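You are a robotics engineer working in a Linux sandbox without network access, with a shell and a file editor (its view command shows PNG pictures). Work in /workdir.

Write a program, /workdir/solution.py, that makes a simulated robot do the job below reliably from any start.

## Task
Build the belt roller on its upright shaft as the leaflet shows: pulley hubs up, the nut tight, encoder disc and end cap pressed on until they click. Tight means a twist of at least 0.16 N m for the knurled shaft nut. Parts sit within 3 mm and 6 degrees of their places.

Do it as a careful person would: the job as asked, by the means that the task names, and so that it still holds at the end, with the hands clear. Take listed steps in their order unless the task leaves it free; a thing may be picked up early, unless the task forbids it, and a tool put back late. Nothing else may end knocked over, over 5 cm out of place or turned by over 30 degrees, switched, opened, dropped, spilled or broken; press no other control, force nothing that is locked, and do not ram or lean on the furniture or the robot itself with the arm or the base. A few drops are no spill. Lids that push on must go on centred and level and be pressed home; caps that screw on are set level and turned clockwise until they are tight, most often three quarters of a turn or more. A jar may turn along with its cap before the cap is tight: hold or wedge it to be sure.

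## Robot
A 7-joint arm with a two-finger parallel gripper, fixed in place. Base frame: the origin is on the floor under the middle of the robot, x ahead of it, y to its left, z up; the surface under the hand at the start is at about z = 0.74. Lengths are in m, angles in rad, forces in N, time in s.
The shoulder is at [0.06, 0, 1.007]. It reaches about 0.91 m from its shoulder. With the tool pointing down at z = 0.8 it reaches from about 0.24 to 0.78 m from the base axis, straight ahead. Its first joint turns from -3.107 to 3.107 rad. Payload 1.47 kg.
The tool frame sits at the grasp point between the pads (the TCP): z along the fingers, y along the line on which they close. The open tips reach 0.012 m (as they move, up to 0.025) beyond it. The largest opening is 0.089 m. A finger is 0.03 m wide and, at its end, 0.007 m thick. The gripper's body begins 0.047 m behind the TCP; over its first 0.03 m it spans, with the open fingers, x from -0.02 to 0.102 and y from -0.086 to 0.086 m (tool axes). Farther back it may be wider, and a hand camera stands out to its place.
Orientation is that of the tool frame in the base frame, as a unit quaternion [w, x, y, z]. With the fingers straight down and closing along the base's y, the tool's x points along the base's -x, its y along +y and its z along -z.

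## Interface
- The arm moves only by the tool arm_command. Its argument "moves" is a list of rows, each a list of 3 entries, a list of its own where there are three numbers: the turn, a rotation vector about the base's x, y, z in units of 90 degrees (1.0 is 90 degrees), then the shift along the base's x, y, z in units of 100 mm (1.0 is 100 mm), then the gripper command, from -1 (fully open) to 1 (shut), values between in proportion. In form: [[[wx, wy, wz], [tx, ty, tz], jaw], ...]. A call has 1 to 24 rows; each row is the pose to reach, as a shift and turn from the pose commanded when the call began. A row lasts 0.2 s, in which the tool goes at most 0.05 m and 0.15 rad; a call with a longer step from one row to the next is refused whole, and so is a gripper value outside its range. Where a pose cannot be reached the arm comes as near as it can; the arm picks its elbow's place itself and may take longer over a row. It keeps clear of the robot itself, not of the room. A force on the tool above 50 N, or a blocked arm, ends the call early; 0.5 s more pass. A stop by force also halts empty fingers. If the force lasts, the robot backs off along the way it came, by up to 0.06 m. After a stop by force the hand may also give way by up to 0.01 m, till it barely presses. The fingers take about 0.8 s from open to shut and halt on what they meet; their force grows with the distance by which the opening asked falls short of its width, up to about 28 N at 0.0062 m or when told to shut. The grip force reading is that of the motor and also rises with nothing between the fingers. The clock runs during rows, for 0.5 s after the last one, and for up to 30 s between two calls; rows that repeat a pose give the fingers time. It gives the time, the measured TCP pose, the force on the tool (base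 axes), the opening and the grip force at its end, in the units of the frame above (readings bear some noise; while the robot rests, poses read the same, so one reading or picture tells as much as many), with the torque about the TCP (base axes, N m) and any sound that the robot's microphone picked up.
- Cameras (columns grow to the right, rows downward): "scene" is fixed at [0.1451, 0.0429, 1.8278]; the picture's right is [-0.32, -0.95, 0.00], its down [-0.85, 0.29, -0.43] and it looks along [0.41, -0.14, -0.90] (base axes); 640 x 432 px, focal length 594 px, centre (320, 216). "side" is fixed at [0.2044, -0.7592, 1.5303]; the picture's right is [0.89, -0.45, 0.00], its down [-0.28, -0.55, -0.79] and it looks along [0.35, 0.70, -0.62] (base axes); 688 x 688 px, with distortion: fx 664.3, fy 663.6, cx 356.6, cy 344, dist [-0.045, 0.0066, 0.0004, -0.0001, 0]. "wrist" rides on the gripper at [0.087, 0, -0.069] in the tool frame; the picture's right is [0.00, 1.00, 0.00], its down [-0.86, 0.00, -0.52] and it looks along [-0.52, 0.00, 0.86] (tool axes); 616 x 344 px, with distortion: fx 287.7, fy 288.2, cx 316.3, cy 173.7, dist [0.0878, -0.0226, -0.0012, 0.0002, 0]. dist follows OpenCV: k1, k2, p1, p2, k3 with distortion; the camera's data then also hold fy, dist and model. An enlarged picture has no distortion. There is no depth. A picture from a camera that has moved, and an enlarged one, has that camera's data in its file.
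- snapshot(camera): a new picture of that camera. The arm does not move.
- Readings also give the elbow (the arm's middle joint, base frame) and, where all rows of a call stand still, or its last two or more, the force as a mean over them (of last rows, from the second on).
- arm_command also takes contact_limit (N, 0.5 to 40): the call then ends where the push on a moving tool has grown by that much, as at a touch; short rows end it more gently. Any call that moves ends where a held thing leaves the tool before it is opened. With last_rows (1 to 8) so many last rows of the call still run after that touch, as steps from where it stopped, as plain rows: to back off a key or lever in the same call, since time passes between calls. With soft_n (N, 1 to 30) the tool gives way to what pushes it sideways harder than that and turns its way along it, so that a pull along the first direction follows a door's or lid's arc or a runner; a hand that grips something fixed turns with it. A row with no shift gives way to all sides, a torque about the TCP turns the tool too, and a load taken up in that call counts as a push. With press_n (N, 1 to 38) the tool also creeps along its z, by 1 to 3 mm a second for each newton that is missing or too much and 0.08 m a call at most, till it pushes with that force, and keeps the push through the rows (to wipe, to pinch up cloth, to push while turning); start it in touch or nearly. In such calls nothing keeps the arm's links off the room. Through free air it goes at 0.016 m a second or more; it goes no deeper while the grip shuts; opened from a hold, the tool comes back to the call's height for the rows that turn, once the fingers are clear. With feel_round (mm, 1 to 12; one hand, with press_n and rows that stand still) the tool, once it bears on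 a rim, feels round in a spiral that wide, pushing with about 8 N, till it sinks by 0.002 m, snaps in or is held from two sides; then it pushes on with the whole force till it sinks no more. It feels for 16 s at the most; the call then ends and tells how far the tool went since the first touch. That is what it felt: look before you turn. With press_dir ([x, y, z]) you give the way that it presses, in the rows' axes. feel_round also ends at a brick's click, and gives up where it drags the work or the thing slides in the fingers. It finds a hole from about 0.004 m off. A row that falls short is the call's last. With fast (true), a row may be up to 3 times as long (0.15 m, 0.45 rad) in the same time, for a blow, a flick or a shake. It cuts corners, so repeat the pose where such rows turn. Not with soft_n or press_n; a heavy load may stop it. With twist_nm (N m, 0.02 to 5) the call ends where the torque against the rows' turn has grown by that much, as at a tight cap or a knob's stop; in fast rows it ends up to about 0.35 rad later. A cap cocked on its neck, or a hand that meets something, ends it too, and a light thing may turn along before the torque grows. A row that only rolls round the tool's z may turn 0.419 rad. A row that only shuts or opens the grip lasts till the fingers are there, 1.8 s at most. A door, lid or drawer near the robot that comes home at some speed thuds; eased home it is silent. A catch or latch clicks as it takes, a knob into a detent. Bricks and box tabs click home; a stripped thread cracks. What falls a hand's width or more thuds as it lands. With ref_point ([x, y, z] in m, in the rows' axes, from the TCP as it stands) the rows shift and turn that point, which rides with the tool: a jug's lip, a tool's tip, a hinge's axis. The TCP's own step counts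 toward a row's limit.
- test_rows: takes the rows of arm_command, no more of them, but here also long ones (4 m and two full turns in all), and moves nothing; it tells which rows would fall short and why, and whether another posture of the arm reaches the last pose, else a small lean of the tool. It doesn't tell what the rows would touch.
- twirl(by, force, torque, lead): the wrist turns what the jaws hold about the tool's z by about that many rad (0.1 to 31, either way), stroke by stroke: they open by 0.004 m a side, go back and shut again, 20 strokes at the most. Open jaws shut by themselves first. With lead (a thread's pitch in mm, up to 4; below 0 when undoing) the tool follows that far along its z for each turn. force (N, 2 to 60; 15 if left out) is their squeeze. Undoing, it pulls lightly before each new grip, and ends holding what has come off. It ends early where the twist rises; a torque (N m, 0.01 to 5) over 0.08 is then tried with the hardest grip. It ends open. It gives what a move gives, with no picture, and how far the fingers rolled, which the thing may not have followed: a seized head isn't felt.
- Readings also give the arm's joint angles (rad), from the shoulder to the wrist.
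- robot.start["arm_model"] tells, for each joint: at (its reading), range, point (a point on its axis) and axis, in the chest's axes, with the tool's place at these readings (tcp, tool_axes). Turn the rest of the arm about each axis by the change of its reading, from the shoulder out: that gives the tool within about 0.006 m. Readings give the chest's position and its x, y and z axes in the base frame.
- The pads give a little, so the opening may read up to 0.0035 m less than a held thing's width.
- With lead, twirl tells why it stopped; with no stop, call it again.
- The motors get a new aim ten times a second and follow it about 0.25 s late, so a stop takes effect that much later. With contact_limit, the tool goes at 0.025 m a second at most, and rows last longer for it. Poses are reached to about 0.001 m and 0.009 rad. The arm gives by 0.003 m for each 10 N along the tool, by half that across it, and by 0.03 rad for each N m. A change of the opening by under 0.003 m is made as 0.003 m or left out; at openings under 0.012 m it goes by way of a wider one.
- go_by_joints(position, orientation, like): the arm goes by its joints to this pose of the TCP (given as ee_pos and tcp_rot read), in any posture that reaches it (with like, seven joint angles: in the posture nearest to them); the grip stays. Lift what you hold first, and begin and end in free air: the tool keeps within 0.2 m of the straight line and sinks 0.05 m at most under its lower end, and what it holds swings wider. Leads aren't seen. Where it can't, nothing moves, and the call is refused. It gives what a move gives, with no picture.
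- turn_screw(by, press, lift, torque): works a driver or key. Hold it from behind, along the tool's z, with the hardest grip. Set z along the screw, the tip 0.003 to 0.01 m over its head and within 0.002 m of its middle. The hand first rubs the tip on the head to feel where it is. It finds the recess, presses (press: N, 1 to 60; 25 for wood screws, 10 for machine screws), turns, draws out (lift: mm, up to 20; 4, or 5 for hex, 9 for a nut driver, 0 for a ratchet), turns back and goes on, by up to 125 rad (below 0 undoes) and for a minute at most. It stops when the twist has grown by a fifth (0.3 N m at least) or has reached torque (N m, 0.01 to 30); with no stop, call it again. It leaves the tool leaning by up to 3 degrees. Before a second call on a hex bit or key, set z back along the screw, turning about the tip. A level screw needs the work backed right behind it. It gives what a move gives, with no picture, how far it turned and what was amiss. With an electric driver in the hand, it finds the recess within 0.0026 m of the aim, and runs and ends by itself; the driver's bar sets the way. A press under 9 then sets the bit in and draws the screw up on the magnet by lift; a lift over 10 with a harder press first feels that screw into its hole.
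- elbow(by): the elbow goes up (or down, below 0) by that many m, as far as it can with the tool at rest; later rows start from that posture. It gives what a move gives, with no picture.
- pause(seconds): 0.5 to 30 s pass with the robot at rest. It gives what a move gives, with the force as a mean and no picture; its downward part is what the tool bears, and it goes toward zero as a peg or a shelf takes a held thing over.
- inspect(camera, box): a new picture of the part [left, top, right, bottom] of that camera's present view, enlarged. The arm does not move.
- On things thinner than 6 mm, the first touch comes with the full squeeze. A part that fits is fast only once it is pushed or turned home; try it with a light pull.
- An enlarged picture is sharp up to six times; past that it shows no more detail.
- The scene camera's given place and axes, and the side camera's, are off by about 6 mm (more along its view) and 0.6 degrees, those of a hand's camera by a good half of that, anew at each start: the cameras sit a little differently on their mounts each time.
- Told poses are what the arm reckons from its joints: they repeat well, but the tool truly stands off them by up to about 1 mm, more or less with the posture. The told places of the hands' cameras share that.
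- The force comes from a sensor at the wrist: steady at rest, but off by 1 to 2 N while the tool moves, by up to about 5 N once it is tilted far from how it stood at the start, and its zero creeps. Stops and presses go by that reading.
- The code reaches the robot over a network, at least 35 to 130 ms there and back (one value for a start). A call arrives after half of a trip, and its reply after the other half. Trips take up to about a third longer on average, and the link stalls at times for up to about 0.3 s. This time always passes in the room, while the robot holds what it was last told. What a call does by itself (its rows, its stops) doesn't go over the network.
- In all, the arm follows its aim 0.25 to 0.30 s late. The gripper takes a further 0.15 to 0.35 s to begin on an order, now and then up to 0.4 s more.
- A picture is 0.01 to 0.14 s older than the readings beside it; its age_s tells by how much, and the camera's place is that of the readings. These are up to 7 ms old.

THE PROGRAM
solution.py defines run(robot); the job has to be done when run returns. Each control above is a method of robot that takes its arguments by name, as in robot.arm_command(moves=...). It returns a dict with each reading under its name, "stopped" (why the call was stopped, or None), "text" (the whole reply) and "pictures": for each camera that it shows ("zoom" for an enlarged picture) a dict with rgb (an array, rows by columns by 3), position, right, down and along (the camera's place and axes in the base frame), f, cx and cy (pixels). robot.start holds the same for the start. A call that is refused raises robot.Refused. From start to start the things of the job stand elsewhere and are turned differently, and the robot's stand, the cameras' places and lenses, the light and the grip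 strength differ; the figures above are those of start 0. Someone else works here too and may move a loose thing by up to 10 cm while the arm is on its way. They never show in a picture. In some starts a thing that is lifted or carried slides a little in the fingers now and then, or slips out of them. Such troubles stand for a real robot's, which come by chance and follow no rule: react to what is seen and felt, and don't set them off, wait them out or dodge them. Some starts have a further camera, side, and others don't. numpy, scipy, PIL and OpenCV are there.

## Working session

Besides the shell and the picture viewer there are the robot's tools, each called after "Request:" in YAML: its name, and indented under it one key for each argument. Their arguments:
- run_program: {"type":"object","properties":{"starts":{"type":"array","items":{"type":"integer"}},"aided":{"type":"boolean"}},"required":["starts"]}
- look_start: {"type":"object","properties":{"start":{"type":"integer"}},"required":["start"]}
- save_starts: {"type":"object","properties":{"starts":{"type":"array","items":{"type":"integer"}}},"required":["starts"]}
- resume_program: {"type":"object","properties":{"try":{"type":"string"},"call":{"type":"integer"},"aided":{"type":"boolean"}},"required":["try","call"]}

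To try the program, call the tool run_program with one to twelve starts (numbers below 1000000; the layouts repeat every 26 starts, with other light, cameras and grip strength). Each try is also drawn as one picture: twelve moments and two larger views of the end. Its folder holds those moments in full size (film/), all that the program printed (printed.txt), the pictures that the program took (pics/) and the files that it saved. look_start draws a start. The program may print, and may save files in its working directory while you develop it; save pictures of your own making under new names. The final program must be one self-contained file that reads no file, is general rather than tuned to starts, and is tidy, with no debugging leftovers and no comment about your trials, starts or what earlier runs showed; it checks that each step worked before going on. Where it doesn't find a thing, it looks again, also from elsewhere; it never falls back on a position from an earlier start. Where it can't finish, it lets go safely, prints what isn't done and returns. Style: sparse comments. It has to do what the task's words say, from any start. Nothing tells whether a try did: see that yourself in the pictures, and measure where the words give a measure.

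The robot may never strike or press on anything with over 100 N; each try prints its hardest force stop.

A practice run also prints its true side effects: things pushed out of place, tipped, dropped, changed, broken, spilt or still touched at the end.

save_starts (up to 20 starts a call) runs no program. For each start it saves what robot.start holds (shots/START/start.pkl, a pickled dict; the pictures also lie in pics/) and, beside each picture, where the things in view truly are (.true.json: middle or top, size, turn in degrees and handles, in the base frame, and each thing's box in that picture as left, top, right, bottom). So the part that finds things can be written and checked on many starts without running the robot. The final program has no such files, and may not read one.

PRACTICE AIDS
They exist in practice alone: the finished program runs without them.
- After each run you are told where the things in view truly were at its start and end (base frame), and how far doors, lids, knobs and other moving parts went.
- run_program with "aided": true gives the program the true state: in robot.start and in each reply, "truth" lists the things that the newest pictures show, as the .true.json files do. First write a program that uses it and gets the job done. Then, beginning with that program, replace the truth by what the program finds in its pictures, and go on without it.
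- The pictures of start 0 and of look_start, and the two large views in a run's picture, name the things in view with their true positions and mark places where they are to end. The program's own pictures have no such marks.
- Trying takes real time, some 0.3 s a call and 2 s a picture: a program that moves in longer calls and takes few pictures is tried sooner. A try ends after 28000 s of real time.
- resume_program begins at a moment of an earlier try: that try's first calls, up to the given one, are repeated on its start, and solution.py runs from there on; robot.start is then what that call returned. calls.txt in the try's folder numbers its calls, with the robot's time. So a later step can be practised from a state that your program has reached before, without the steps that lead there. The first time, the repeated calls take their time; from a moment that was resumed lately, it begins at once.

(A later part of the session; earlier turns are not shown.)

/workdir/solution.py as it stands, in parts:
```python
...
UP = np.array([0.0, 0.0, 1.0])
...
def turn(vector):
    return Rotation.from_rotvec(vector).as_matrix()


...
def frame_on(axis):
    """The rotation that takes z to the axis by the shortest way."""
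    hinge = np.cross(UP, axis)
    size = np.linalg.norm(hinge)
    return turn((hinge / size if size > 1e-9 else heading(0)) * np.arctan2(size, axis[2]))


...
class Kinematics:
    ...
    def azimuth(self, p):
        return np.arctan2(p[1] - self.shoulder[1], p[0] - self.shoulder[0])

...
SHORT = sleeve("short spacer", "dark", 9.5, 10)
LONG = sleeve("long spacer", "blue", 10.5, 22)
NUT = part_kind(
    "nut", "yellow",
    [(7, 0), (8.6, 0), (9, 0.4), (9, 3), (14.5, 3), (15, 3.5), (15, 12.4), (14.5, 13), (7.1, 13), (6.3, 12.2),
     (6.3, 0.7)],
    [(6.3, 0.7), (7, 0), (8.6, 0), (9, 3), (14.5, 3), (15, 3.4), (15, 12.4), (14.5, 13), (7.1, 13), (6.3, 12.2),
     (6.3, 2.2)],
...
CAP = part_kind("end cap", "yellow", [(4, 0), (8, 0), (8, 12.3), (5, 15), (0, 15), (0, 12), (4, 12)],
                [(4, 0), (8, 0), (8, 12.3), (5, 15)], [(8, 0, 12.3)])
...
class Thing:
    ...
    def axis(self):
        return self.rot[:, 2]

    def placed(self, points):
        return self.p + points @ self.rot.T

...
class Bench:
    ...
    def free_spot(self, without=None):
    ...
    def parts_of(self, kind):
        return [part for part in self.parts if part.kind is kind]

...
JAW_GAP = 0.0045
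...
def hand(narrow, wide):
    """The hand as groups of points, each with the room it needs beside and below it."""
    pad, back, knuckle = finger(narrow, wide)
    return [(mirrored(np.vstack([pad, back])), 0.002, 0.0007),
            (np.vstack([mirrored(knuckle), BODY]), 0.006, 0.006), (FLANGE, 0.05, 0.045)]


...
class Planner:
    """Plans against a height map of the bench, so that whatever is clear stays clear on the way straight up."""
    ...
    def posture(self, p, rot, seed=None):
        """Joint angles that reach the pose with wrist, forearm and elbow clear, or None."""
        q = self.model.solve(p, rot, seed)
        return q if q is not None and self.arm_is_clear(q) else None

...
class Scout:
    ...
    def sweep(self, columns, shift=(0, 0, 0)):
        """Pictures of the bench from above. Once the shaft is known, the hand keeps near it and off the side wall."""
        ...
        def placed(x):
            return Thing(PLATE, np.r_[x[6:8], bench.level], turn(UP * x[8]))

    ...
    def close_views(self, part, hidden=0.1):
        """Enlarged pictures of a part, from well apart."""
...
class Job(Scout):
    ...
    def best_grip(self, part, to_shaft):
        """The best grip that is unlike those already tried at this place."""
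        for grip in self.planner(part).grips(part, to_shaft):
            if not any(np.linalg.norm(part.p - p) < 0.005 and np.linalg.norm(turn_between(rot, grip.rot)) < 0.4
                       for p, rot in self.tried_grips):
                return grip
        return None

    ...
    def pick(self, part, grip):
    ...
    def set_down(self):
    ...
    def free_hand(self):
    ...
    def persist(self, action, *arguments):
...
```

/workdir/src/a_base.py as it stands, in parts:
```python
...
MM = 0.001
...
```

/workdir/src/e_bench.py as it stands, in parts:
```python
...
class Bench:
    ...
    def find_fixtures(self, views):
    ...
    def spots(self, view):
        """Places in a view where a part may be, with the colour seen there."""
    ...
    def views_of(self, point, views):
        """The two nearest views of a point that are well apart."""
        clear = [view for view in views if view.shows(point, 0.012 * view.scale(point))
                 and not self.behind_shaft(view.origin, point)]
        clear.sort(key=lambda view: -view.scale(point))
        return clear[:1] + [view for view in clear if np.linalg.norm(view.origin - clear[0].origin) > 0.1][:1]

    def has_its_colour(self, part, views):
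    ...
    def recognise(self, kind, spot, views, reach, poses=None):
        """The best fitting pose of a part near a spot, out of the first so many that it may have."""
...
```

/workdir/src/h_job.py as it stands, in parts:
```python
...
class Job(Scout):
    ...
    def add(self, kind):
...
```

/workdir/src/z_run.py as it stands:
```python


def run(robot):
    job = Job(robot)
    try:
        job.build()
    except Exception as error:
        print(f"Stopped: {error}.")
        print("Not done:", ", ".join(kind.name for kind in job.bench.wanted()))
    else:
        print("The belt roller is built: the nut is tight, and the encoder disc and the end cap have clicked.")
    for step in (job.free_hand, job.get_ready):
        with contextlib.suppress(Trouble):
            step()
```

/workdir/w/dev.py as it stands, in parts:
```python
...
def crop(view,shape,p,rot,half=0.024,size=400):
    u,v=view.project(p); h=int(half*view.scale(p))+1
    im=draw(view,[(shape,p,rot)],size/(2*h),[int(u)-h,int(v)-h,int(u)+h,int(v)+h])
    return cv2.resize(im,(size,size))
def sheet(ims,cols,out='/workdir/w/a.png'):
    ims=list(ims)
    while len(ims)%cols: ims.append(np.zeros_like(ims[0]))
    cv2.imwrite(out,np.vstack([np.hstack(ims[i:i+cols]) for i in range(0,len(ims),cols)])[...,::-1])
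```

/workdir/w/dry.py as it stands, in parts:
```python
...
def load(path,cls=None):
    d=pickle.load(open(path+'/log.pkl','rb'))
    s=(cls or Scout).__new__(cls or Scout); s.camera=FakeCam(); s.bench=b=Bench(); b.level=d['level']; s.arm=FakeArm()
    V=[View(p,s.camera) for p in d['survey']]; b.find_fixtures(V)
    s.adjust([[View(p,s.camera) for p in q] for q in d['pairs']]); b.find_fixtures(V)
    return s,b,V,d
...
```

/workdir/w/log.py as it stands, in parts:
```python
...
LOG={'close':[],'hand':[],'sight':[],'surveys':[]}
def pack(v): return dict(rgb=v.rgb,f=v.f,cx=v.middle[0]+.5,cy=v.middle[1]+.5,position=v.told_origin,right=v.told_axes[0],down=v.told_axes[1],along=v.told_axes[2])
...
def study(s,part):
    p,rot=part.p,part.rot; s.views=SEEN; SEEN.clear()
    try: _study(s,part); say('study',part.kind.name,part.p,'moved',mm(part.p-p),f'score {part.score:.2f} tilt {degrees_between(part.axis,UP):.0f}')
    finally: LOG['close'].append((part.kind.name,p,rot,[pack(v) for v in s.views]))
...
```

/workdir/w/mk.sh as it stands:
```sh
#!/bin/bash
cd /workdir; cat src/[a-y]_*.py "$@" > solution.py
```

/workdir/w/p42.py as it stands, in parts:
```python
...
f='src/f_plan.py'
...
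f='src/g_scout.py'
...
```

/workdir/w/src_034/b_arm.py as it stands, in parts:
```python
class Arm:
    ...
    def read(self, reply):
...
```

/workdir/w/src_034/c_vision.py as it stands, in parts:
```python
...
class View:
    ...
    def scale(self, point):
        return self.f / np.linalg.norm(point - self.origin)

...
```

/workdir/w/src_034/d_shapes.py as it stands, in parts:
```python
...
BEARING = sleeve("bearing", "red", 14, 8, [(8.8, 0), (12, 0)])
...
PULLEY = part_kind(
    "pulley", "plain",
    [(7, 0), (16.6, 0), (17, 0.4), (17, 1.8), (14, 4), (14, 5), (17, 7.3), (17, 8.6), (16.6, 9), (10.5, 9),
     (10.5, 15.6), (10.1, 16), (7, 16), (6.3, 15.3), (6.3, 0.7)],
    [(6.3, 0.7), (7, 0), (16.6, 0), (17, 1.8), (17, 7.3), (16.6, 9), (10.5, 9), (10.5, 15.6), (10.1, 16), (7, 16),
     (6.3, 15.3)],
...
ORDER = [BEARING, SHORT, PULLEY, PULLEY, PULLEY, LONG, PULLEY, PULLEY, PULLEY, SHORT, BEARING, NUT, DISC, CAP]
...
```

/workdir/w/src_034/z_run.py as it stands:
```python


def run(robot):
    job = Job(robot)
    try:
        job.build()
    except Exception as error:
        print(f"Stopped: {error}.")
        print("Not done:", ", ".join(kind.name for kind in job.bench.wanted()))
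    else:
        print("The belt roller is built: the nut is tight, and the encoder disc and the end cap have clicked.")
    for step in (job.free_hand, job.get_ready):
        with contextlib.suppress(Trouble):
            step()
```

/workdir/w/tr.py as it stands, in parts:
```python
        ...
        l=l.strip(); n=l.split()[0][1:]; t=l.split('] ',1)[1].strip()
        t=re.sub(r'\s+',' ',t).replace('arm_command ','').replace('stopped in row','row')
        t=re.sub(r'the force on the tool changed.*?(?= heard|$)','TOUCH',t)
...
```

```bash
cd /workdir; head -12 runs/045_start158/trace.txt | cut -c1-250; echo; grep -h "calibrated" runs/0[34]*/trace.txt | sed -E 's/.*calibrated//' | awk '{print $NF}' | cut -c1-6 | sort | uniq -c;  grep -h -m1 "'contact_limit': 3" runs/0[34]*/trace.txt | cut -c1-170 | sed -E 's/ +/ /g; s/stopped in//' | tail -32
```

```text
[2 4s] ready [ 0.  -0.6 -0.   2.3 -0.   1.1  0. ]
[19 23s] ready [-0.  -0.6  0.   2.3  0.   1.1 -0. ]
[37 48s]     arm_command {'contact_limit': 3} [0.5    0.0899 0.7683] F [-0.2  0.1  0.8] open 0.0279 stopped in row 13: the force on the tool changed by as much as was ask
[42 60s] ready [ 0.  -0.6  0.   2.3  0.   1.1  0. ]
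[77 95s] calibrated [-0.3  1.4 -4.4 -4.3  4.2 -4.9] [0.6351 0.095  0.968 ] 0.7429991666666667
[84 136s] study bearing [0.7275 0.0648 0.747 ] moved [ 1.3 -0.3  0. ] score 0.56 tilt 0
[91 145s] study bearing [ 0.6097 -0.1313  0.755 ] moved [0.4 0.2 0. ] score 0.56 tilt 0
[91 145s] parts 14 of 14 [('pulley', [0.646, 0.162, 0.758], 0.43, 29), ('short spacer', [0.605, 0.021, 0.752], 0.41, 90)]
[97 154s] study bearing [ 0.6095 -0.1314  0.755 ] moved [-0.3 -0.1  0. ] score 0.56 tilt 0
[101 160s]   sight 0.60 [-1.  -0.8  0. ]
[102 162s]   settled [ 0.   0.2 -0.1]
[106 167s]   in hand 0.56 [-14.1   0.1  23.3] 44.8 planned [-13.5   0.   23.2] 45.0 w 0.028 open 0.0272 direct True cost 2.6 q [-1.1  0.5  0.8  2.2  1.2  0.3 -2.1]

      2 0.7392
      3 0.7393
      3 0.7395
      4 0.7396
      3 0.7397
      6 0.7398
      3 0.7399
      1 0.7400
      4 0.7401
      1 0.7402
      1 0.7404
      1 0.7429
[31 40s] arm_command {'contact_limit': 3} [ 0.4798 -0.0351 0.7646] F [-0.1 0.2 0.3] open 0.0279  row 15: the force on the tool changed by as much as was 
[31 38s] arm_command {'contact_limit': 3} [0.495 0.0951 0.7651] F [-0.1 0.1 0.1] open 0.0283  row 15: the force on the tool changed by as much as was ask
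[31 38s] arm_command {'contact_limit': 3} [ 0.4506 -0.0001 0.7651] F [-0.1 0.1 0.7] open 0.0283  row 15: the force on the tool changed by as much as was 
[31 40s] arm_command {'contact_limit': 3} [ 0.455 -0.0756 0.7647] F [-0.2 0.1 1. ] open 0.0275  row 15: the force on the tool changed by as much as was 
[31 44s] arm_command {'contact_limit': 3} [0.4448 0.11 0.7651] F [-0.4 0. 1.4] open 0.0281  row 15: the force on the tool changed by as much as was ask
[31 40s] arm_command {'contact_limit': 3} [ 0.5354 -0.0448 0.765 ] F [-0.1 -0.2 0.2] open 0.0285  row 14: the force on the tool changed by as much as was 
[31 38s] arm_command {'contact_limit': 3} [0.4503 0.0795 0.765 ] F [0.3 0.3 0.3] open 0.0279  row 15: the force on the tool changed by as much as was ask
[31 40s] arm_command {'contact_limit': 3} [ 0.4254 -0.0509 0.7654] F [ 0.2 0.1 -0.1] open 0.0284  row 15: the force on the tool changed by as much as was 
[31 40s] arm_command {'contact_limit': 3} [ 0.4843 -0.0249 0.7647] F [0.1 0. 0.3] open 0.0275  row 15: the force on the tool changed by as much as was ask
[31 40s] arm_command {'contact_limit': 3} [0.5003 0.1042 0.7648] F [-0.4 0.3 0.8] open 0.028  row 15: the force on the tool changed by as much as was ask
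[31 39s] arm_command {'contact_limit': 3} [0.48 0.0491 0.7657] F [ 0. -0.2 -0.1] open 0.0281  row 14: the force on the tool changed by as much as was ask
[31 38s] arm_command {'contact_limit': 3} [ 0.485 -0.0955 0.7646] F [0. 0.1 0.4] open 0.0285  row 15: the force on the tool changed by as much as was ask
[31 38s] arm_command {'contact_limit': 3} [0.4993 0.0598 0.7649] F [-0.1 0. 0.8] open 0.0276  row 15: the force on the tool changed by as much as was ask
[31 39s] arm_command {'contact_limit': 3} [ 0.4998 -0.0498 0.7654] F [ 0.1 -0.1 0.3] open 0.0276  row 15: the force on the tool changed by as much as was 
[31 42s] arm_command {'contact_limit': 3} [0.4307 0.0397 0.7652] F [ 0.1 -0.3 0.3] open 0.0275  row 15: the force on the tool changed by as much as was ask
[31 38s] arm_command {'contact_limit': 3} [ 0.4457 -0.0208 0.7651] F [ 0.1 -0.2 0.5] open 0.0281  row 15: the force on the tool changed by as much as was 
[31 42s] arm_command {'contact_limit': 3} [0.5301 0.0896 0.7652] F [-0.3 0.1 0.6] open 0.028  row 14: the force on the tool changed by as much as was ask
[39 46s] arm_command {'contact_limit': 3} [0.4505 0.0755 0.765 ] F [0.1 0.1 0.2] open 0.0276  row 14: the force on the tool changed by as much as was ask
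[39 47s] arm_command {'contact_limit': 3} [ 0.4652 -0.0297 0.765 ] F [-0.4 0.3 -0.1] open 0.0275  row 15: the force on the tool changed by as much as was 
[36 48s] arm_command {'contact_limit': 3} [ 0.4999 -0.0555 0.7654] F [-0.4 -0.1 1.3] open 0.0285  row 15: the force on the tool changed by as much as was 
[39 48s] arm_command {'contact_limit': 3} [0.4849 0.0796 0.7653] F [0.2 0.3 0.6] open 0.0276  row 15: the force on the tool changed by as much as was ask
[38 48s] arm_command {'contact_limit': 3} [ 0.4653 -0.1102 0.7651] F [0. 0.3 0.6] open 0.0283  row 15: the force on the tool changed by as much as was ask
[38 44s] arm_command {'contact_limit': 3} [0.5 0.1893 0.7655] F [-0.4 0. 0.3] open 0.0276  row 14: the force on the tool changed by as much as was ask
[37 45s] arm_command {'contact_limit': 3} [ 0.4645 -0.0303 0.7653] F [ 0.1 -0.2 0.6] open 0.0275  row 14: the force on the tool changed by as much as was 
[37 46s] arm_command {'contact_limit': 3} [0.49 0.0742 0.7655] F [ 0. -0.1 0.1] open 0.0284  row 14: the force on the tool changed by as much as was ask
[37 47s] arm_command {'contact_limit': 3} [0.4249 0.0091 0.7648] F [ 0. -0.1 0. ] open 0.0281  row 15: the force on the tool changed by as much as was ask
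[37 47s] arm_command {'contact_limit': 3} [ 0.4855 -0.0506 0.7645] F [-0.1 -0.1 1. ] open 0.028  row 15: the force on the tool changed by as much as was a
[37 46s] arm_command {'contact_limit': 3} [ 0.4903 -0.0305 0.7649] F [-0.1 -0.1 0.4] open 0.0281  row 15: the force on the tool changed by as much as was 
[37 46s] arm_command {'contact_limit': 3} [0.475 0.0545 0.7654] F [ 0.2 -0.1 0.7] open 0.028  row 15: the force on the tool changed by as much as was ask
[37 48s] arm_command {'contact_limit': 3} [ 0.5106 -0.0504 0.7651] F [-0.1 0.3 0.4] open 0.0275  row 14: the force on the tool changed by as much as was 
[37 50s] arm_command {'contact_limit': 3} [ 0.4801 -0.0351 0.765 ] F [ 0.3 -0.2 0.2] open 0.0283  row 15: the force on the tool changed by as much as was 
[37 48s] arm_command {'contact_limit': 3} [0.5 0.0899 0.7683] F [-0.2 0.1 0.8] open 0.0279  row 13: the force on the tool changed by as much as was ask
```

```bash
cd /workdir; cat > w/ex.py <<'E'
# extract small pickles from the big logs
import pickle,sys
for r in sys.argv[1:]:
    d=pickle.load(open(r+'/log.pkl','rb'))
    sv=d.pop('surveys'); print(r,len(sv),[n for n,_ in sv],len(d['close']))
    keep={}
    for n,v in sv: keep.setdefault(n,[]).append(v)
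    d['surveys']=[(n,v) for n in keep for v in keep[n][:2]+keep[n][2:][-1:]]
    seen=set(); cl=[]
    for c in d['close']:
        key=(c[0],tuple((c[1]*200).round()),round(c[2][2,2],1))
        if key not in seen: seen.add(key); cl.append(c)
    d['close']=cl; print(len(cl))
    pickle.dump(d,open(r+'/log.pkl','wb'))
E
python w/ex.py runs/045_start156 runs/045_start157 runs/045_start158; ls -la runs/045*/log.pkl
cat > w/t1.py <<'E'
exec(open('w/dry.py').read())
ims=[]
for path in ('runs/045_start156','runs/045_start157'):
    s,b,V,d=load(path)
    for name,p,rot,vs in d['close']:
        if name=='pulley' and abs(rot[2,2])<0.5 and len(vs)==2:
            W=[View(v,s.camera) for v in vs]; f=b.recognise(PULLEY,p,W,0.008)
            print(path,p,rot[:,2],'->',f.p,f.axis,round(f.score,2),b.has_its_colour(f,W))
            ims+=[crop(v,f.kind.shape,f.p,f.rot,0.028,330) for v in W]
sheet(ims[:12],4)
E
OMP_NUM_THREADS=1 python w/t1.py
```

```text
runs/045_start156 48 [0, 0, 0, 1, 1, 1, 2, 2, 2, 3, 3, 3, 4, 4, 4, 5, 5, 5, 7, 7, 7, 8, 8, 8, 8, 8, 8, 8, 8, 8, 8, 8, 8, 8, 8, 8, 8, 8, 8, 8, 8, 8, 8, 8, 8, 8, 8, 8] 85
23
runs/045_start157 33 [0, 0, 1, 2, 3, 3, 4, 5, 6, 7, 7, 7, 7, 7, 7, 7, 7, 7, 7, 7, 7, 7, 7, 7, 7, 7, 7, 7, 7, 7, 7, 7, 7] 80
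27
runs/045_start158 16 [0, 1, 2, 2, 2, 2, 3, 3, 3, 3, 3, 3, 3, 3, 3, 3] 104
24
-rw-r--r-- 1 agent agent 263591601 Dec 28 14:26 runs/045_start156/log.pkl
-rw-r--r-- 1 agent agent 175947479 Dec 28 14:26 runs/045_start157/log.pkl
-rw-r--r-- 1 agent agent 132439034 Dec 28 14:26 runs/045_start158/log.pkl
runs/045_start156 [ 0.4996 -0.0555  0.7562] [-0.6144  0.789   0.0015] -> [ 0.4993 -0.0575  0.7568] [-0.6087  0.7934  0.0008] 0.25 True
runs/045_start156 [ 0.6045 -0.0585  0.7668] [ 1.     0.006 -0.004] -> [ 0.6086 -0.0525  0.7627] [ 0.9999  0.0033 -0.0099] -0.07 True
runs/045_start157 [ 0.4799 -0.0201  0.756 ] [-0.739  -0.6737 -0.0042] -> [ 0.479  -0.0191  0.7567] [-0.7447 -0.6674 -0.0002] 0.21 True
runs/045_start157 [ 0.5191 -0.0755  0.7559] [-0.8077 -0.5896  0.0004] -> [ 0.517  -0.0778  0.7433] [0. 0. 1.] -0.05 True
```

View /workdir/w/a.png

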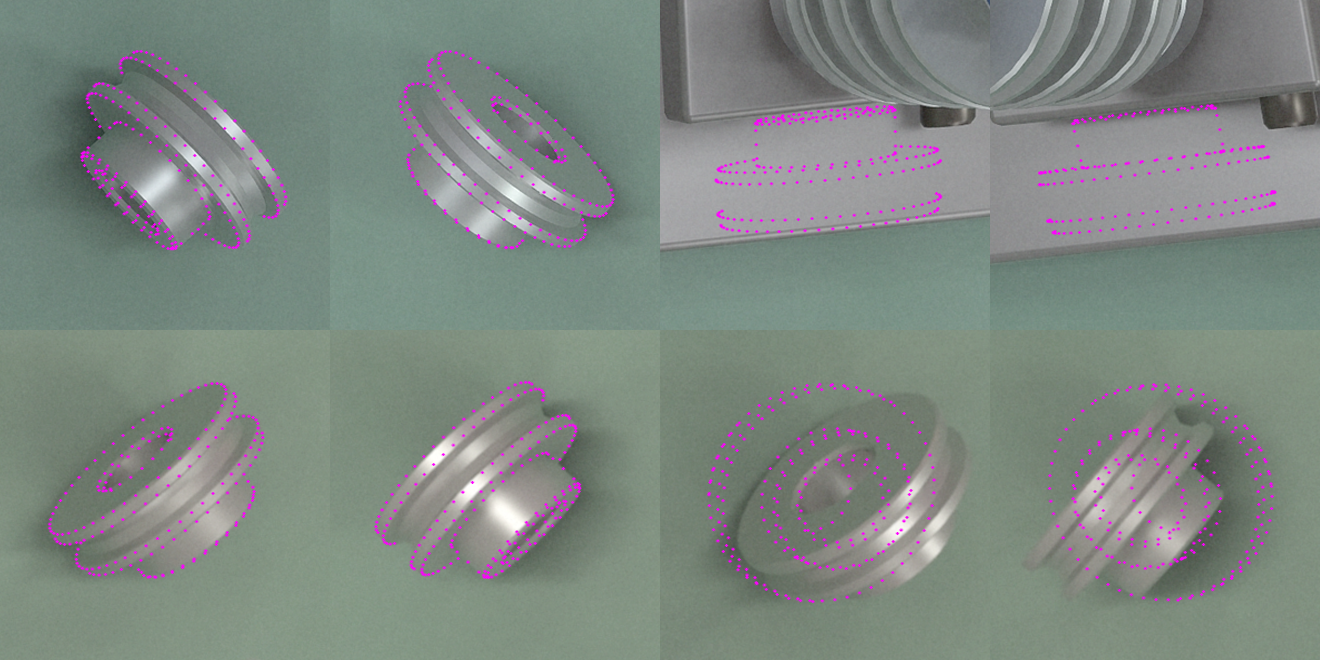

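```bash
cd /workdir; cat > w/t2.py <<'E'
exec(open('w/dry.py').read())
ims=[]
for path,items in (('runs/045_start156',[(BEARING,[0.394,0.334,0.754]),(PULLEY,[0.499,-0.057,0.757])]),('runs/045_start157',[(PULLEY,[0.48,-0.02,0.757]),(PULLEY,[0.516,-0.079,0.757])])):
    s,b,V,d=load(path); n,vs=d['surveys'][-1]; W=[View(v,s.camera) for v in vs]; b.stack=ORDER[:n]; b.find_fixtures(W)
    sp=[x for v in W for x in b.spots(v)]
    for kind,p in items:
        p=np.array(p); near=b.views_of(p,W)
        print(kind.name,p,len(near),[round(v.scale(p)*MM,1) for v in near],[(c,round(np.linalg.norm((q-p)[:2])*1000)) for c,q in sp if np.linalg.norm((q-p)[:2])<0.03])
        if near:
            f=b.recognise(kind,p,near,0.01); print('   ',f.p,f.axis,round(f.score,2),b.has_its_colour(f,near))
            ims+=[crop(v,f.kind.shape,f.p,f.rot,0.035,330) for v in (near*2)[:2]]
sheet(ims[:12],4)
E
OMP_NUM_THREADS=1 python w/t2.py
```

```text
bearing [0.394 0.334 0.754] 2 [1.2, 1.1] [('dark', 3), ('plain', 1), ('dark', 4), ('plain', 2)]
    [0.395  0.3324 0.7488] [0.8928 0.4488 0.0395] 0.11 False
pulley [ 0.499 -0.057  0.757] 2 [1.2, 1.1] [('dark', 5), ('plain', 9), ('dark', 7), ('plain', 9), ('plain', 2), ('dark', 9), ('plain', 2), ('dark', 3), ('plain', 2), ('dark', 1)]
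    [ 0.4991 -0.0588  0.7507] [-0.2462  0.2329 -0.9408] 0.03 True
pulley [ 0.48  -0.02   0.757] 2 [1.1, 1.1] [('dark', 3), ('plain', 8), ('dark', 4), ('plain', 5), ('dark', 4), ('plain', 2), ('dark', 4), ('plain', 4)]
    [ 0.4807 -0.0196  0.749 ] [ 0.0635  0.1231 -0.9904] 0.09 True
pulley [ 0.516 -0.079  0.757] 2 [1.1, 1.1] [('dark', 0), ('plain', 9), ('dark', 5), ('plain', 1), ('dark', 3), ('plain', 3), ('dark', 4), ('plain', 6), ('dark', 1), ('plain', 6)]
    [ 0.5141 -0.0794  0.7525] [-0.4421 -0.5563 -0.7036] 0.09 True
```

View /workdir/w/a.png

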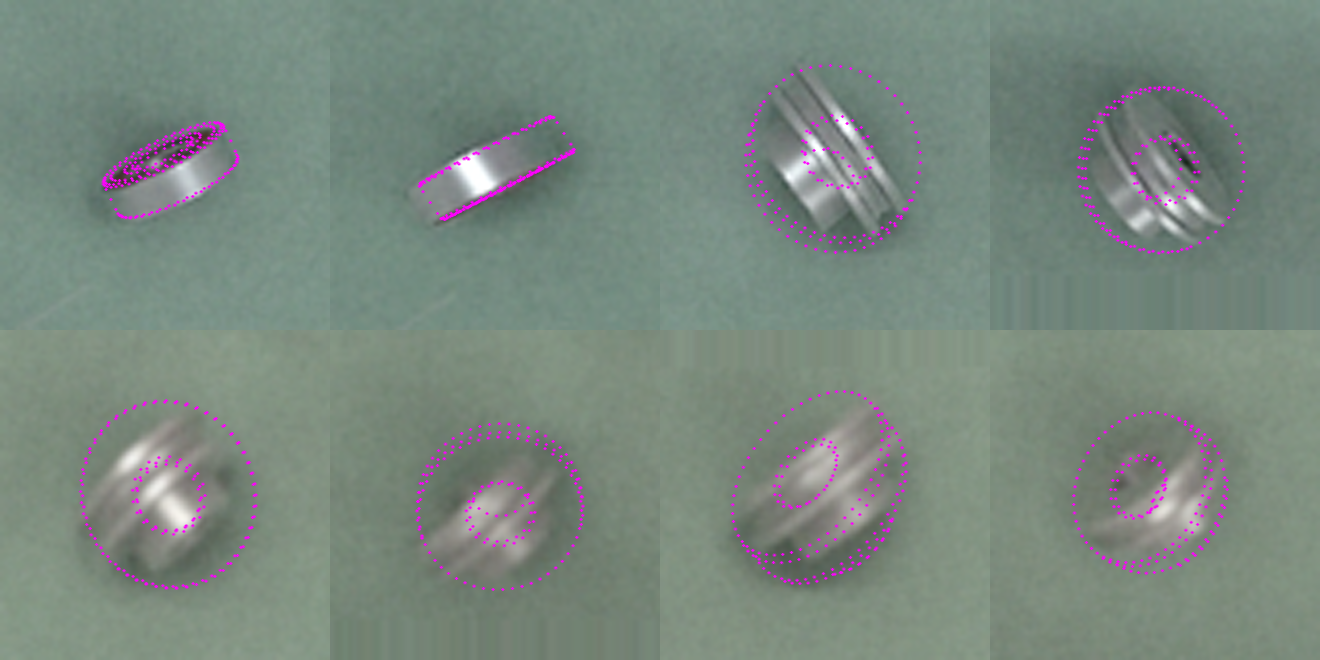

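```bash
cd /workdir; cat > w/e23.py <<'E'


RNG=np.random.default_rng(); LOG['side']=[]
Planner.threadings=lambda s,h,w: iter(())
def settings(self, held, width):
    spot, groups = SPOT[0], hand(width, width + 2 * JAW_GAP)
    upright = frame_on(held.axis).T
    for base in [turn(upright[:, 1] * a) @ upright for a in (-np.pi / 2, np.pi / 2)]:
        ahead = self.model.azimuth(spot) - np.arctan2(*base[1::-1, 1]) - np.pi / 2
        for yaw in YAWS[0]:
            rot = turn(UP * (ahead + yaw)) @ base
            p = spot - rot @ held.p * [1, 1, 0] - UP * (held.placed(held.kind.shape.rings[0]) @ rot[2]).min()
            lift = max(self.lift(groups, p, rot), 0)
            if lift < 0.003 and self.posture(p, rot) is not None:
                yield 400 * lift, p + UP * lift, rot
Planner.settings=settings
SPOT=[None]; YAWS=[None]
def build(s):
    s.persist(s.prepare); done=[]
    for kind in (PULLEY,PULLEY,PULLEY,BEARING,BEARING,NUT,CAP,SHORT,LONG):
        try:
            parts=[p for p in s.bench.parts_of(kind) if p.axis[2]>0.9]
            if not parts: continue
            part=parts[0]; SPOT[0]=s.bench.free_spot(); YAWS[0]=RNG.uniform(-2.3,2.3,8)
            s.study(part); grip=s.best_grip(part,False)
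            if not grip: continue
            s.pick(part,grip); s.set_down(); done.append(s.bench.parts[-1])
            t=done[-1]; views=list(itertools.islice(s.close_views(t),4))
            LOG['side'].append((kind.name,t.p,t.rot,[pack(v) for v in views],s.arm.robot.snapshot(camera='scene').get('truth')))
        except Trouble as e:
            print(e); s.free_hand()
    for k in range(2): s.sweep((0.36,0.12,-0.12,-0.36),RNG.uniform([-0.06,-0.06,-0.01],[-0.02,0.06,0.01]))
    LOG['truth']=s.arm.robot.snapshot(camera='scene').get('truth'); LOG['parts']=[(p.kind.name,p.p,p.rot) for p in s.bench.parts]
Job.build=build
E
w/mk.sh src/z_run.py w/log.py w/e23.py; python -c "import ast;ast.parse(open('solution.py').read())"; cat w/bench.py | head -70
```

```text
# vision benchmark: python w/bench.py MODE [patchfile]   MODE in s (first surveys), l (later surveys), c (close), o (on shaft / sight)
exec(open('w/dry.py').read())
import multiprocessing as mp
MODE=sys.argv[1]
if len(sys.argv)>2 and sys.argv[2].endswith('.py'): exec(open(sys.argv[2]).read())
PATHS=[p for p in sorted(glob.glob('runs/024_*')+glob.glob('runs/028_*')+glob.glob('runs/0[3-9]*_*')) if os.path.exists(p+'/trace.txt') or '024_' in p]
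PATHS=[p for p in PATHS if os.path.exists(p+'/log.pkl')]
if os.environ.get('P'): PATHS=[p for p in PATHS if any(p.endswith('start'+x) or x.endswith('_') and x in p for x in os.environ['P'].split(','))]
def match(part,T):
    c=[t for t in T if NAMES[t['name']] is part.kind and np.linalg.norm(np.array(t['centre'])[:2]-part.p[:2])<0.008]
    return c[0] if c else None
def tilt(part):
    a=degrees_between(part.axis,UP); return min(a,180-a) if part.kind.two_faced else a
def one(path):
    out=[]; stats=[]
    try: s,b,V,d=load(path)
    except Exception as e: return [f'{path} LOAD {e!r}'],[]
    stats.append(('err',np.abs((s.camera.error-d['error'])*[1,1,1,.25,.25,.25]).max()*1000))
    T=[t for t in truth(layout(path)) if t['name'] in NAMES]; tag=path.split('start')[1]
    if MODE in 'sl':
        jobs=[(0,V)] if MODE=='s' else [(n,[View(x,s.camera) for x in pics]) for n,pics in d.get('surveys',[])[:4]]
        for n,V in jobs:
            b.stack=ORDER[:n]; t0=time.process_time(); b.find_fixtures(V); D=b.find_parts(V); weak=[]
            for p in filter(b.is_new,D):
                b.parts.append(p)
                if p.score<=0.34: out.append(f'{tag}/{n} doubt {p.kind.name} {p.p.round(3)} {p.score:.2f} {bool(match(p,T))}')
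            stats.append(('false',max([p.score for p in D if not match(p,T)]+[0]))); stats.append(('cpu',time.process_time()-t0))
            if len(b.parts)!=14-n: out.append(f'{tag}/{n} short of {14-n-len(b.parts)} '+str([(t['name'],t['centre']) for t in T if n==0 and not any(match(p,[t]) for p in b.parts)]))
            for p in b.parts:
                t=match(p,T)
                if not t: out.append(f'{tag}/{n} other {p.kind.name} {p.p.round(3)} {p.score:.2f} tilt {tilt(p):.0f}'); continue
                stats.append((p.kind.name,p.score))
                if abs(tilt(p)-min(t['tilt'],180-t['tilt']))>17 or abs(p.p[2]-t['centre'][2])>0.004: out.append(f'{tag}/{n} pose {p.kind.name} {p.p.round(3)} {p.score:.2f} tilt {tilt(p):.0f} true {t["tilt"]} z {t["centre"][2]}')
    if MODE=='c':
        for nm,p,rot,pics in d.get('close',[])[:18]:
            views=[View(x,s.camera) for x in pics]
            if len(views)!=2: continue
            t0=time.process_time(); r=b.recognise(KN[nm],p,views,0.008); stats.append(('cpu',time.process_time()-t0)); t=match(Thing(KN[nm],p,rot),T); col=b.has_its_colour(r,views)
            if t: stats.append((nm,r.score))
            if not t or not col or r.score<0.36 or abs(tilt(r)-min(t['tilt'],180-t['tilt']))>4 or abs(r.p[2]-t['centre'][2])>0.002: out.append(f'{tag} {nm} {r.p.round(3)} {r.score:.2f} tilt {tilt(r):.0f} colour {col} true {t and (t["tilt"],t["centre"][2])}')
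    if MODE=='o':
        for nm,p,rot,pic in d.get('sight',[]):
            v=View(pic,s.camera); r=s.sight(Thing(KN[nm],p,rot),0.002 if np.linalg.norm((p-b.tip)[:2])<0.002 else 0.004,v)
            on=np.linalg.norm((p-b.tip)[:2])<0.002; stats.append((('on ' if on else 'pre ')+nm,r.score)); col=b.has_its_colour(r,[v])
            if r.score<0.3 or on and not col: out.append(f'{tag} {"on" if on else "pre"} {nm} {p.round(3)} {r.score:.2f} {col}')
    return out,stats
with mp.get_context('fork').Pool(2) as pool: R=pool.map(one,PATHS,1)
lines=[l for o,_ in R for l in o]
print('\n'.join(lines[:int(os.environ.get('N',30))])); print(len(lines),'lines')
S={}
for _,st in R:
    for k,v in st: S.setdefault(k,[]).append(v)
print('; '.join(f'{k} n{len(v)} {np.min(v):.2f}/{np.percentile(v,10):.2f}/{np.median(v):.2f}/{np.max(v):.2f}' for k,v in sorted(S.items())))
```

Request:
run_program:
  starts: [157,159,160,161,162,163]
  aided: true

```text
start 157: the program ran to its end; ended at 660 s after 459 calls; force stops 0; side effects: none; picture: runs/046_start157/film.png
truly, at the start (base frame, m): ball bearing middle [0.621, -0.017, 0.744], turned 19.0 degrees; short spacer middle [0.764, -0.089, 0.745], turned 128.0 degrees; belt pulley middle [0.6, -0.123, 0.748], turned -14.0 degrees; belt pulley middle [0.564, -0.038, 0.748], turned 113.0 degrees; belt pulley middle [0.532, -0.1, 0.748], turned -86.0 degrees; long spacer middle [0.662, -0.396, 0.751], turned -91.0 degrees; belt pulley middle [0.571, 0.25, 0.748], turned 145.0 degrees; belt pulley middle [0.802, 0.135, 0.748], turned -21.0 degrees; belt pulley middle [0.709, 0.064, 0.756], turned 78.0 degrees; short spacer middle [0.573, -0.196, 0.745], turned -60.0 degrees; ball bearing middle [0.729,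 -0.455, 0.744], turned -135.0 degrees; knurled shaft nut middle [0.679, -0.146, 0.746], turned -177.0 degrees; encoder disc middle [0.747, -0.017, 0.746], turned -137.0 degrees; shaft end cap middle [0.544, -0.269, 0.747], turned -16.0 degrees
truly, at the end (base frame, m): ball bearing middle [0.384, -0.037, 0.744], turned -28.0 degrees; short spacer middle [0.764, -0.089, 0.745], turned 128.0 degrees; belt pulley middle [0.6, -0.123, 0.748], turned -14.0 degrees; belt pulley middle [0.564, -0.038, 0.748], turned 113.0 degrees; belt pulley middle [0.487, -0.036, 0.757], turned -130.0 degrees; long spacer middle [0.381, -0.136, 0.75], turned -61.0 degrees; belt pulley middle [0.514, 0.035, 0.757], turned -173.0 degrees; belt pulley middle [0.802, 0.135, 0.748], turned -21.0 degrees; belt pulley middle [0.451, -0.107, 0.757], turned 152.0 degrees; short spacer middle [0.573, -0.196, 0.745], turned -60.0 degrees; ball bearing middle [0.441, 0.026, 0.754], turned -106.0 degrees; knurled shaft nut middle [0.502, -0.169, 0.755], turned 68.0 degrees; encoder disc middle [0.747, -0.017, 0.746], turned -137.0 degrees; shaft end cap middle [0.544, -0.269, 0.747], turned -16.0 degrees
The belt roller is built: the nut is tight, and the encoder disc and the end cap have clicked.

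start 159: the program ran to its end; ended at 628 s after 429 calls; force stops 0; side effects: none; picture: runs/046_start159/film.png
truly, at the start (base frame, m): ball bearing middle [0.539, -0.019, 0.744], turned 115.0 degrees; short spacer middle [0.737, -0.283, 0.75], turned -63.0 degrees; belt pulley middle [0.577, 0.207, 0.756], turned 36.0 degrees; belt pulley middle [0.402, 0.101, 0.748], turned 128.0 degrees; belt pulley middle [0.578, 0.415, 0.748], turned 157.0 degrees; long spacer middle [0.547, -0.124, 0.751], turned -144.0 degrees; belt pulley middle [0.525, 0.32, 0.748], turned -4.0 degrees; belt pulley middle [0.501, 0.058, 0.748], turned 25.0 degrees; belt pulley middle [0.627, 0.136, 0.748], turned -112.0 degrees; short spacer middle [0.544, -0.167, 0.745], turned 169.0 degrees; ball bearing middle [0.62, -0.114, 0.752], turned 132.0 degrees; knurled shaft nut middle [0.466, -0.14, 0.746], turned -179.0 degrees; encoder disc middle [0.772, 0.22, 0.746], turned 87.0 degrees; shaft end cap middle [0.711, 0.057, 0.747], turned 40.0 degrees
truly, at the end (base frame, m): ball bearing middle [0.401, -0.054, 0.754], turned 38.0 degrees; short spacer middle [0.737, -0.283, 0.75], turned -63.0 degrees; belt pulley middle [0.577, 0.207, 0.756], turned 36.0 degrees; belt pulley middle [0.402, 0.101, 0.748], turned 128.0 degrees; belt pulley middle [0.387, 0.02, 0.757], turned -4.0 degrees; long spacer middle [0.391, -0.131, 0.751], turned -86.0 degrees; belt pulley middle [0.461, -0.008, 0.757], turned 61.0 degrees; belt pulley middle [0.501, 0.058, 0.748], turned 25.0 degrees; belt pulley middle [0.502, 0.135, 0.756], turned -162.0 degrees; short spacer middle [0.544, -0.167, 0.745], turned 169.0 degrees; ball bearing middle [0.435, 0.175, 0.754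], turned -1.0 degrees; knurled shaft nut middle [0.5, 0.211, 0.755], turned -133.0 degrees; encoder disc middle [0.772, 0.22, 0.746], turned 87.0 degrees; shaft end cap middle [0.711, 0.057, 0.747], turned 40.0 degrees
The belt roller is built: the nut is tight, and the encoder disc and the end cap have clicked.

start 160: the program ran to its end; ended at 579 s after 411 calls; force stops 0; side effects: none; picture: runs/046_start160/film.png
truly, at the start (base frame, m): ball bearing middle [0.583, -0.067, 0.744], turned -89.0 degrees; short spacer middle [0.735, -0.125, 0.745], turned 88.0 degrees; belt pulley middle [0.768, 0.021, 0.748], turned -73.0 degrees; belt pulley middle [0.535, 0.074, 0.748], turned -79.0 degrees; belt pulley middle [0.556, 0.227, 0.748], turned 13.0 degrees; long spacer middle [0.782, -0.095, 0.751], turned 1.0 degrees; belt pulley middle [0.658, 0.209, 0.756], turned 1.0 degrees; belt pulley middle [0.649, 0.029, 0.748], turned -14.0 degrees; belt pulley middle [0.624, 0.122, 0.756], turned 91.0 degrees; short spacer middle [0.516, -0.383, 0.749], turned 60.0 degrees; ball bearing middle [0.536, -0.078, 0.744], turned 103.0 degrees; knurled shaft nut middle [0.497, 0.0, 0.746], turned -13.0 degrees; encoder disc middle [0.591, 0.329, 0.746], turned -140.0 degrees; shaft end cap middle [0.637, -0.442, 0.747], turned -83.0 degrees
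truly, at the end (base frame, m): ball bearing middle [0.384, -0.081, 0.754], turned -137.0 degrees; short spacer middle [0.735, -0.125, 0.745], turned 88.0 degrees; belt pulley middle [0.459, -0.148, 0.756], turned -56.0 degrees; belt pulley middle [0.421, -0.005, 0.757], turned -86.0 degrees; belt pulley middle [0.556, 0.227, 0.748], turned 13.0 degrees; long spacer middle [0.456, 0.066, 0.75], turned -48.0 degrees; belt pulley middle [0.658, 0.209, 0.756], turned 1.0 degrees; belt pulley middle [0.456, -0.07, 0.756], turned 11.0 degrees; belt pulley middle [0.624, 0.122, 0.756], turned 91.0 degrees; short spacer middle [0.516, -0.383, 0.749], turned 60.0 degrees; ball bearing middle [0.533, -0.077, 0.744], turned 86.0 degrees; knurled shaft nut middle [0.576, 0.004, 0.755], turned 128.0 degrees; encoder disc middle [0.591, 0.329, 0.746], turned -140.0 degrees; shaft end cap middle [0.637, -0.442, 0.747], turned -83.0 degrees
stopped in row 3: the held thing left the tool; the commanded pose is now the measured one
The belt roller is built: the nut is tight, and the encoder disc and the end cap have clicked.

start 161: the program ran to its end; ended at 601 s after 442 calls; force stops 0; side effects: none; picture: runs/046_start161/film.png
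truly, at the start (base frame, m): ball bearing middle [0.502, 0.031, 0.744], turned -151.0 degrees; short spacer middle [0.511, 0.095, 0.745], turned 6.0 degrees; belt pulley middle [0.438, 0.214, 0.748], turned 65.0 degrees; belt pulley middle [0.582, 0.208, 0.748], turned -15.0 degrees; belt pulley middle [0.606, 0.287, 0.756], turned 59.0 degrees; long spacer middle [0.56, 0.089, 0.751], turned 166.0 degrees; belt pulley middle [0.559, 0.406, 0.755], turned -93.0 degrees; belt pulley middle [0.719, 0.163, 0.748], turned -59.0 degrees; belt pulley middle [0.712, 0.045, 0.748], turned 144.0 degrees; short spacer middle [0.568, -0.288, 0.745], turned 10.0 degrees; ball bearing middle [0.805, 0.178, 0.744], turned 97.0 degrees; knurled shaft nut middle [0.531, -0.187, 0.746], turned -86.0 degrees; encoder disc middle [0.51, 0.283, 0.746], turned 172.0 degrees; shaft end cap middle [0.474, -0.087, 0.747], turned 94.0 degrees
truly, at the end (base frame, m): ball bearing middle [0.425, 0.023, 0.754], turned 137.0 degrees; short spacer middle [0.511, 0.095, 0.745], turned 6.0 degrees; belt pulley middle [0.438, 0.214, 0.748], turned 65.0 degrees; belt pulley middle [0.44, 0.095, 0.756], turned 121.0 degrees; belt pulley middle [0.606, 0.287, 0.756], turned 59.0 degrees; long spacer middle [0.425, 0.291, 0.75], turned 113.0 degrees; belt pulley middle [0.559, 0.406, 0.755], turned -93.0 degrees; belt pulley middle [0.72, 0.162, 0.748], turned -42.0 degrees; belt pulley middle [0.502, 0.165, 0.756], turned 166.0 degrees; short spacer middle [0.568, -0.288, 0.745], turned 10.0 degrees; ball bearing middle [0.386, 0.148, 0.754], turned 98.0 degrees; knurled shaft nut middle [0.409, -0.051, 0.755], turned -26.0 degrees; encoder disc middle [0.51, 0.283, 0.746], turned 172.0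 degrees; shaft end cap middle [0.474, -0.087, 0.747], turned 94.0 degrees; spacer board middle [0.645, -0.115, 0.747], turned -90.0 degrees
Trying again: it found no way there; nothing moved
stopped in row 4: the held thing left the tool; the commanded pose is now the measured one
The belt roller is built: the nut is tight, and the encoder disc and the end cap have clicked.

start 162: the program ran to its end; ended at 537 s after 404 calls; force stops 0; side effects: none; picture: runs/046_start162/film.png
truly, at the start (base frame, m): ball bearing middle [0.468, -0.191, 0.744], turned -76.0 degrees; short spacer middle [0.618, -0.439, 0.745], turned 17.0 degrees; belt pulley middle [0.43, -0.004, 0.748], turned -116.0 degrees; belt pulley middle [0.847, 0.215, 0.748], turned 151.0 degrees; belt pulley middle [0.696, -0.04, 0.748], turned 113.0 degrees; long spacer middle [0.673, -0.314, 0.759], turned 35.0 degrees; belt pulley middle [0.475, -0.094, 0.748], turned -149.0 degrees; belt pulley middle [0.461, 0.183, 0.748], turned 177.0 degrees; belt pulley middle [0.501, 0.097, 0.748], turned -113.0 degrees; short spacer middle [0.629, -0.145, 0.755], turned 30.0 degrees; ball bearing middle [0.374, -0.275, 0.744], turned 26.0 degrees; knurled shaft nut middle [0.54, -0.162, 0.746], turned 101.0 degrees; encoder disc middle [0.793, 0.007, 0.746], turned -136.0 degrees; shaft end cap middle [0.524, -0.112, 0.747], turned -67.0 degrees
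truly, at the end (base frame, m): ball bearing middle [0.477, -0.216, 0.744], turned -159.0 degrees; short spacer middle [0.618, -0.439, 0.745], turned 17.0 degrees; belt pulley middle [0.43, -0.004, 0.748], turned -116.0 degrees; belt pulley middle [0.847, 0.215, 0.748], turned 151.0 degrees; belt pulley middle [0.537, -0.043, 0.757], turned 15.0 degrees; long spacer middle [0.446, -0.291, 0.751], turned 154.0 degrees; belt pulley middle [0.475, -0.094, 0.748], turned -149.0 degrees; belt pulley middle [0.379, -0.07, 0.757], turned 120.0 degrees; belt pulley middle [0.409, -0.139, 0.757], turned -26.0 degrees; short spacer middle [0.629, -0.145, 0.755], turned 30.0 degrees; ball bearing middle [0.51, -0.253, 0.754], turned 78.0 degrees; knurled shaft nut middle [0.497, 0.021, 0.754], turned 89.0 degrees; encoder disc middle [0.793, 0.007, 0.746], turned -136.0 degrees; shaft end cap middle [0.524, -0.112, 0.747], turned -67.0 degrees; pulley board middle [0.645, 0.11, 0.747], turned -90.0 degrees
stopped in row 16: the held thing left the tool; the commanded pose is now the measured one
The belt roller is built: the nut is tight, and the encoder disc and the end cap have clicked.

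start 163: the program ran to its end; ended at 617 s after 428 calls; force stops 0; side effects: none; picture: runs/046_start163/film.png
truly, at the start (base frame, m): ball bearing middle [0.367, 0.03, 0.744], turned -58.0 degrees; short spacer middle [0.445, 0.211, 0.745], turned -83.0 degrees; belt pulley middle [0.79, 0.268, 0.748], turned -172.0 degrees; belt pulley middle [0.475, 0.369, 0.748], turned -93.0 degrees; belt pulley middle [0.762, 0.339, 0.748], turned -135.0 degrees; long spacer middle [0.677, -0.322, 0.751], turned 162.0 degrees; belt pulley middle [0.564, 0.329, 0.754], turned 19.0 degrees; belt pulley middle [0.682, 0.508, 0.748], turned -36.0 degrees; belt pulley middle [0.717, 0.125, 0.748], turned 101.0 degrees; short spacer middle [0.718, 0.006, 0.745], turned -164.0 degrees; ball bearing middle [0.528, 0.037, 0.744], turned -60.0 degrees; knurled shaft nut middle [0.534, 0.165, 0.746], turned 66.0 degrees; encoder disc middle [0.524, 0.101, 0.746], turned -147.0 degrees; shaft end cap middle [0.518, 0.325, 0.747], turned 72.0 degrees
truly, at the end (base frame, m): ball bearing middle [0.511, 0.238, 0.754], turned 95.0 degrees; short spacer middle [0.445, 0.211, 0.745], turned -83.0 degrees; belt pulley middle [0.79, 0.268, 0.748], turned -172.0 degrees; belt pulley middle [0.475, 0.369, 0.748], turned -93.0 degrees; belt pulley middle [0.455, 0.009, 0.757], turned -102.0 degrees; long spacer middle [0.378, 0.238, 0.751], turned -140.0 degrees; belt pulley middle [0.564, 0.329, 0.754], turned 19.0 degrees; belt pulley middle [0.406, 0.149, 0.757], turned 16.0 degrees; belt pulley middle [0.45, 0.088, 0.757], turned -145.0 degrees; short spacer middle [0.718, 0.006, 0.745], turned -164.0 degrees; ball bearing middle [0.486, -0.042,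 0.744], turned -155.0 degrees; knurled shaft nut middle [0.394, -0.039, 0.755], turned 173.0 degrees; encoder disc middle [0.524, 0.101, 0.746], turned -147.0 degrees; shaft end cap middle [0.518, 0.325, 0.747], turned 72.0 degrees; spacer board middle [0.645, -0.115, 0.747], turned -90.0 degrees
The belt roller is built: the nut is tight, and the encoder disc and the end cap have clicked.
```

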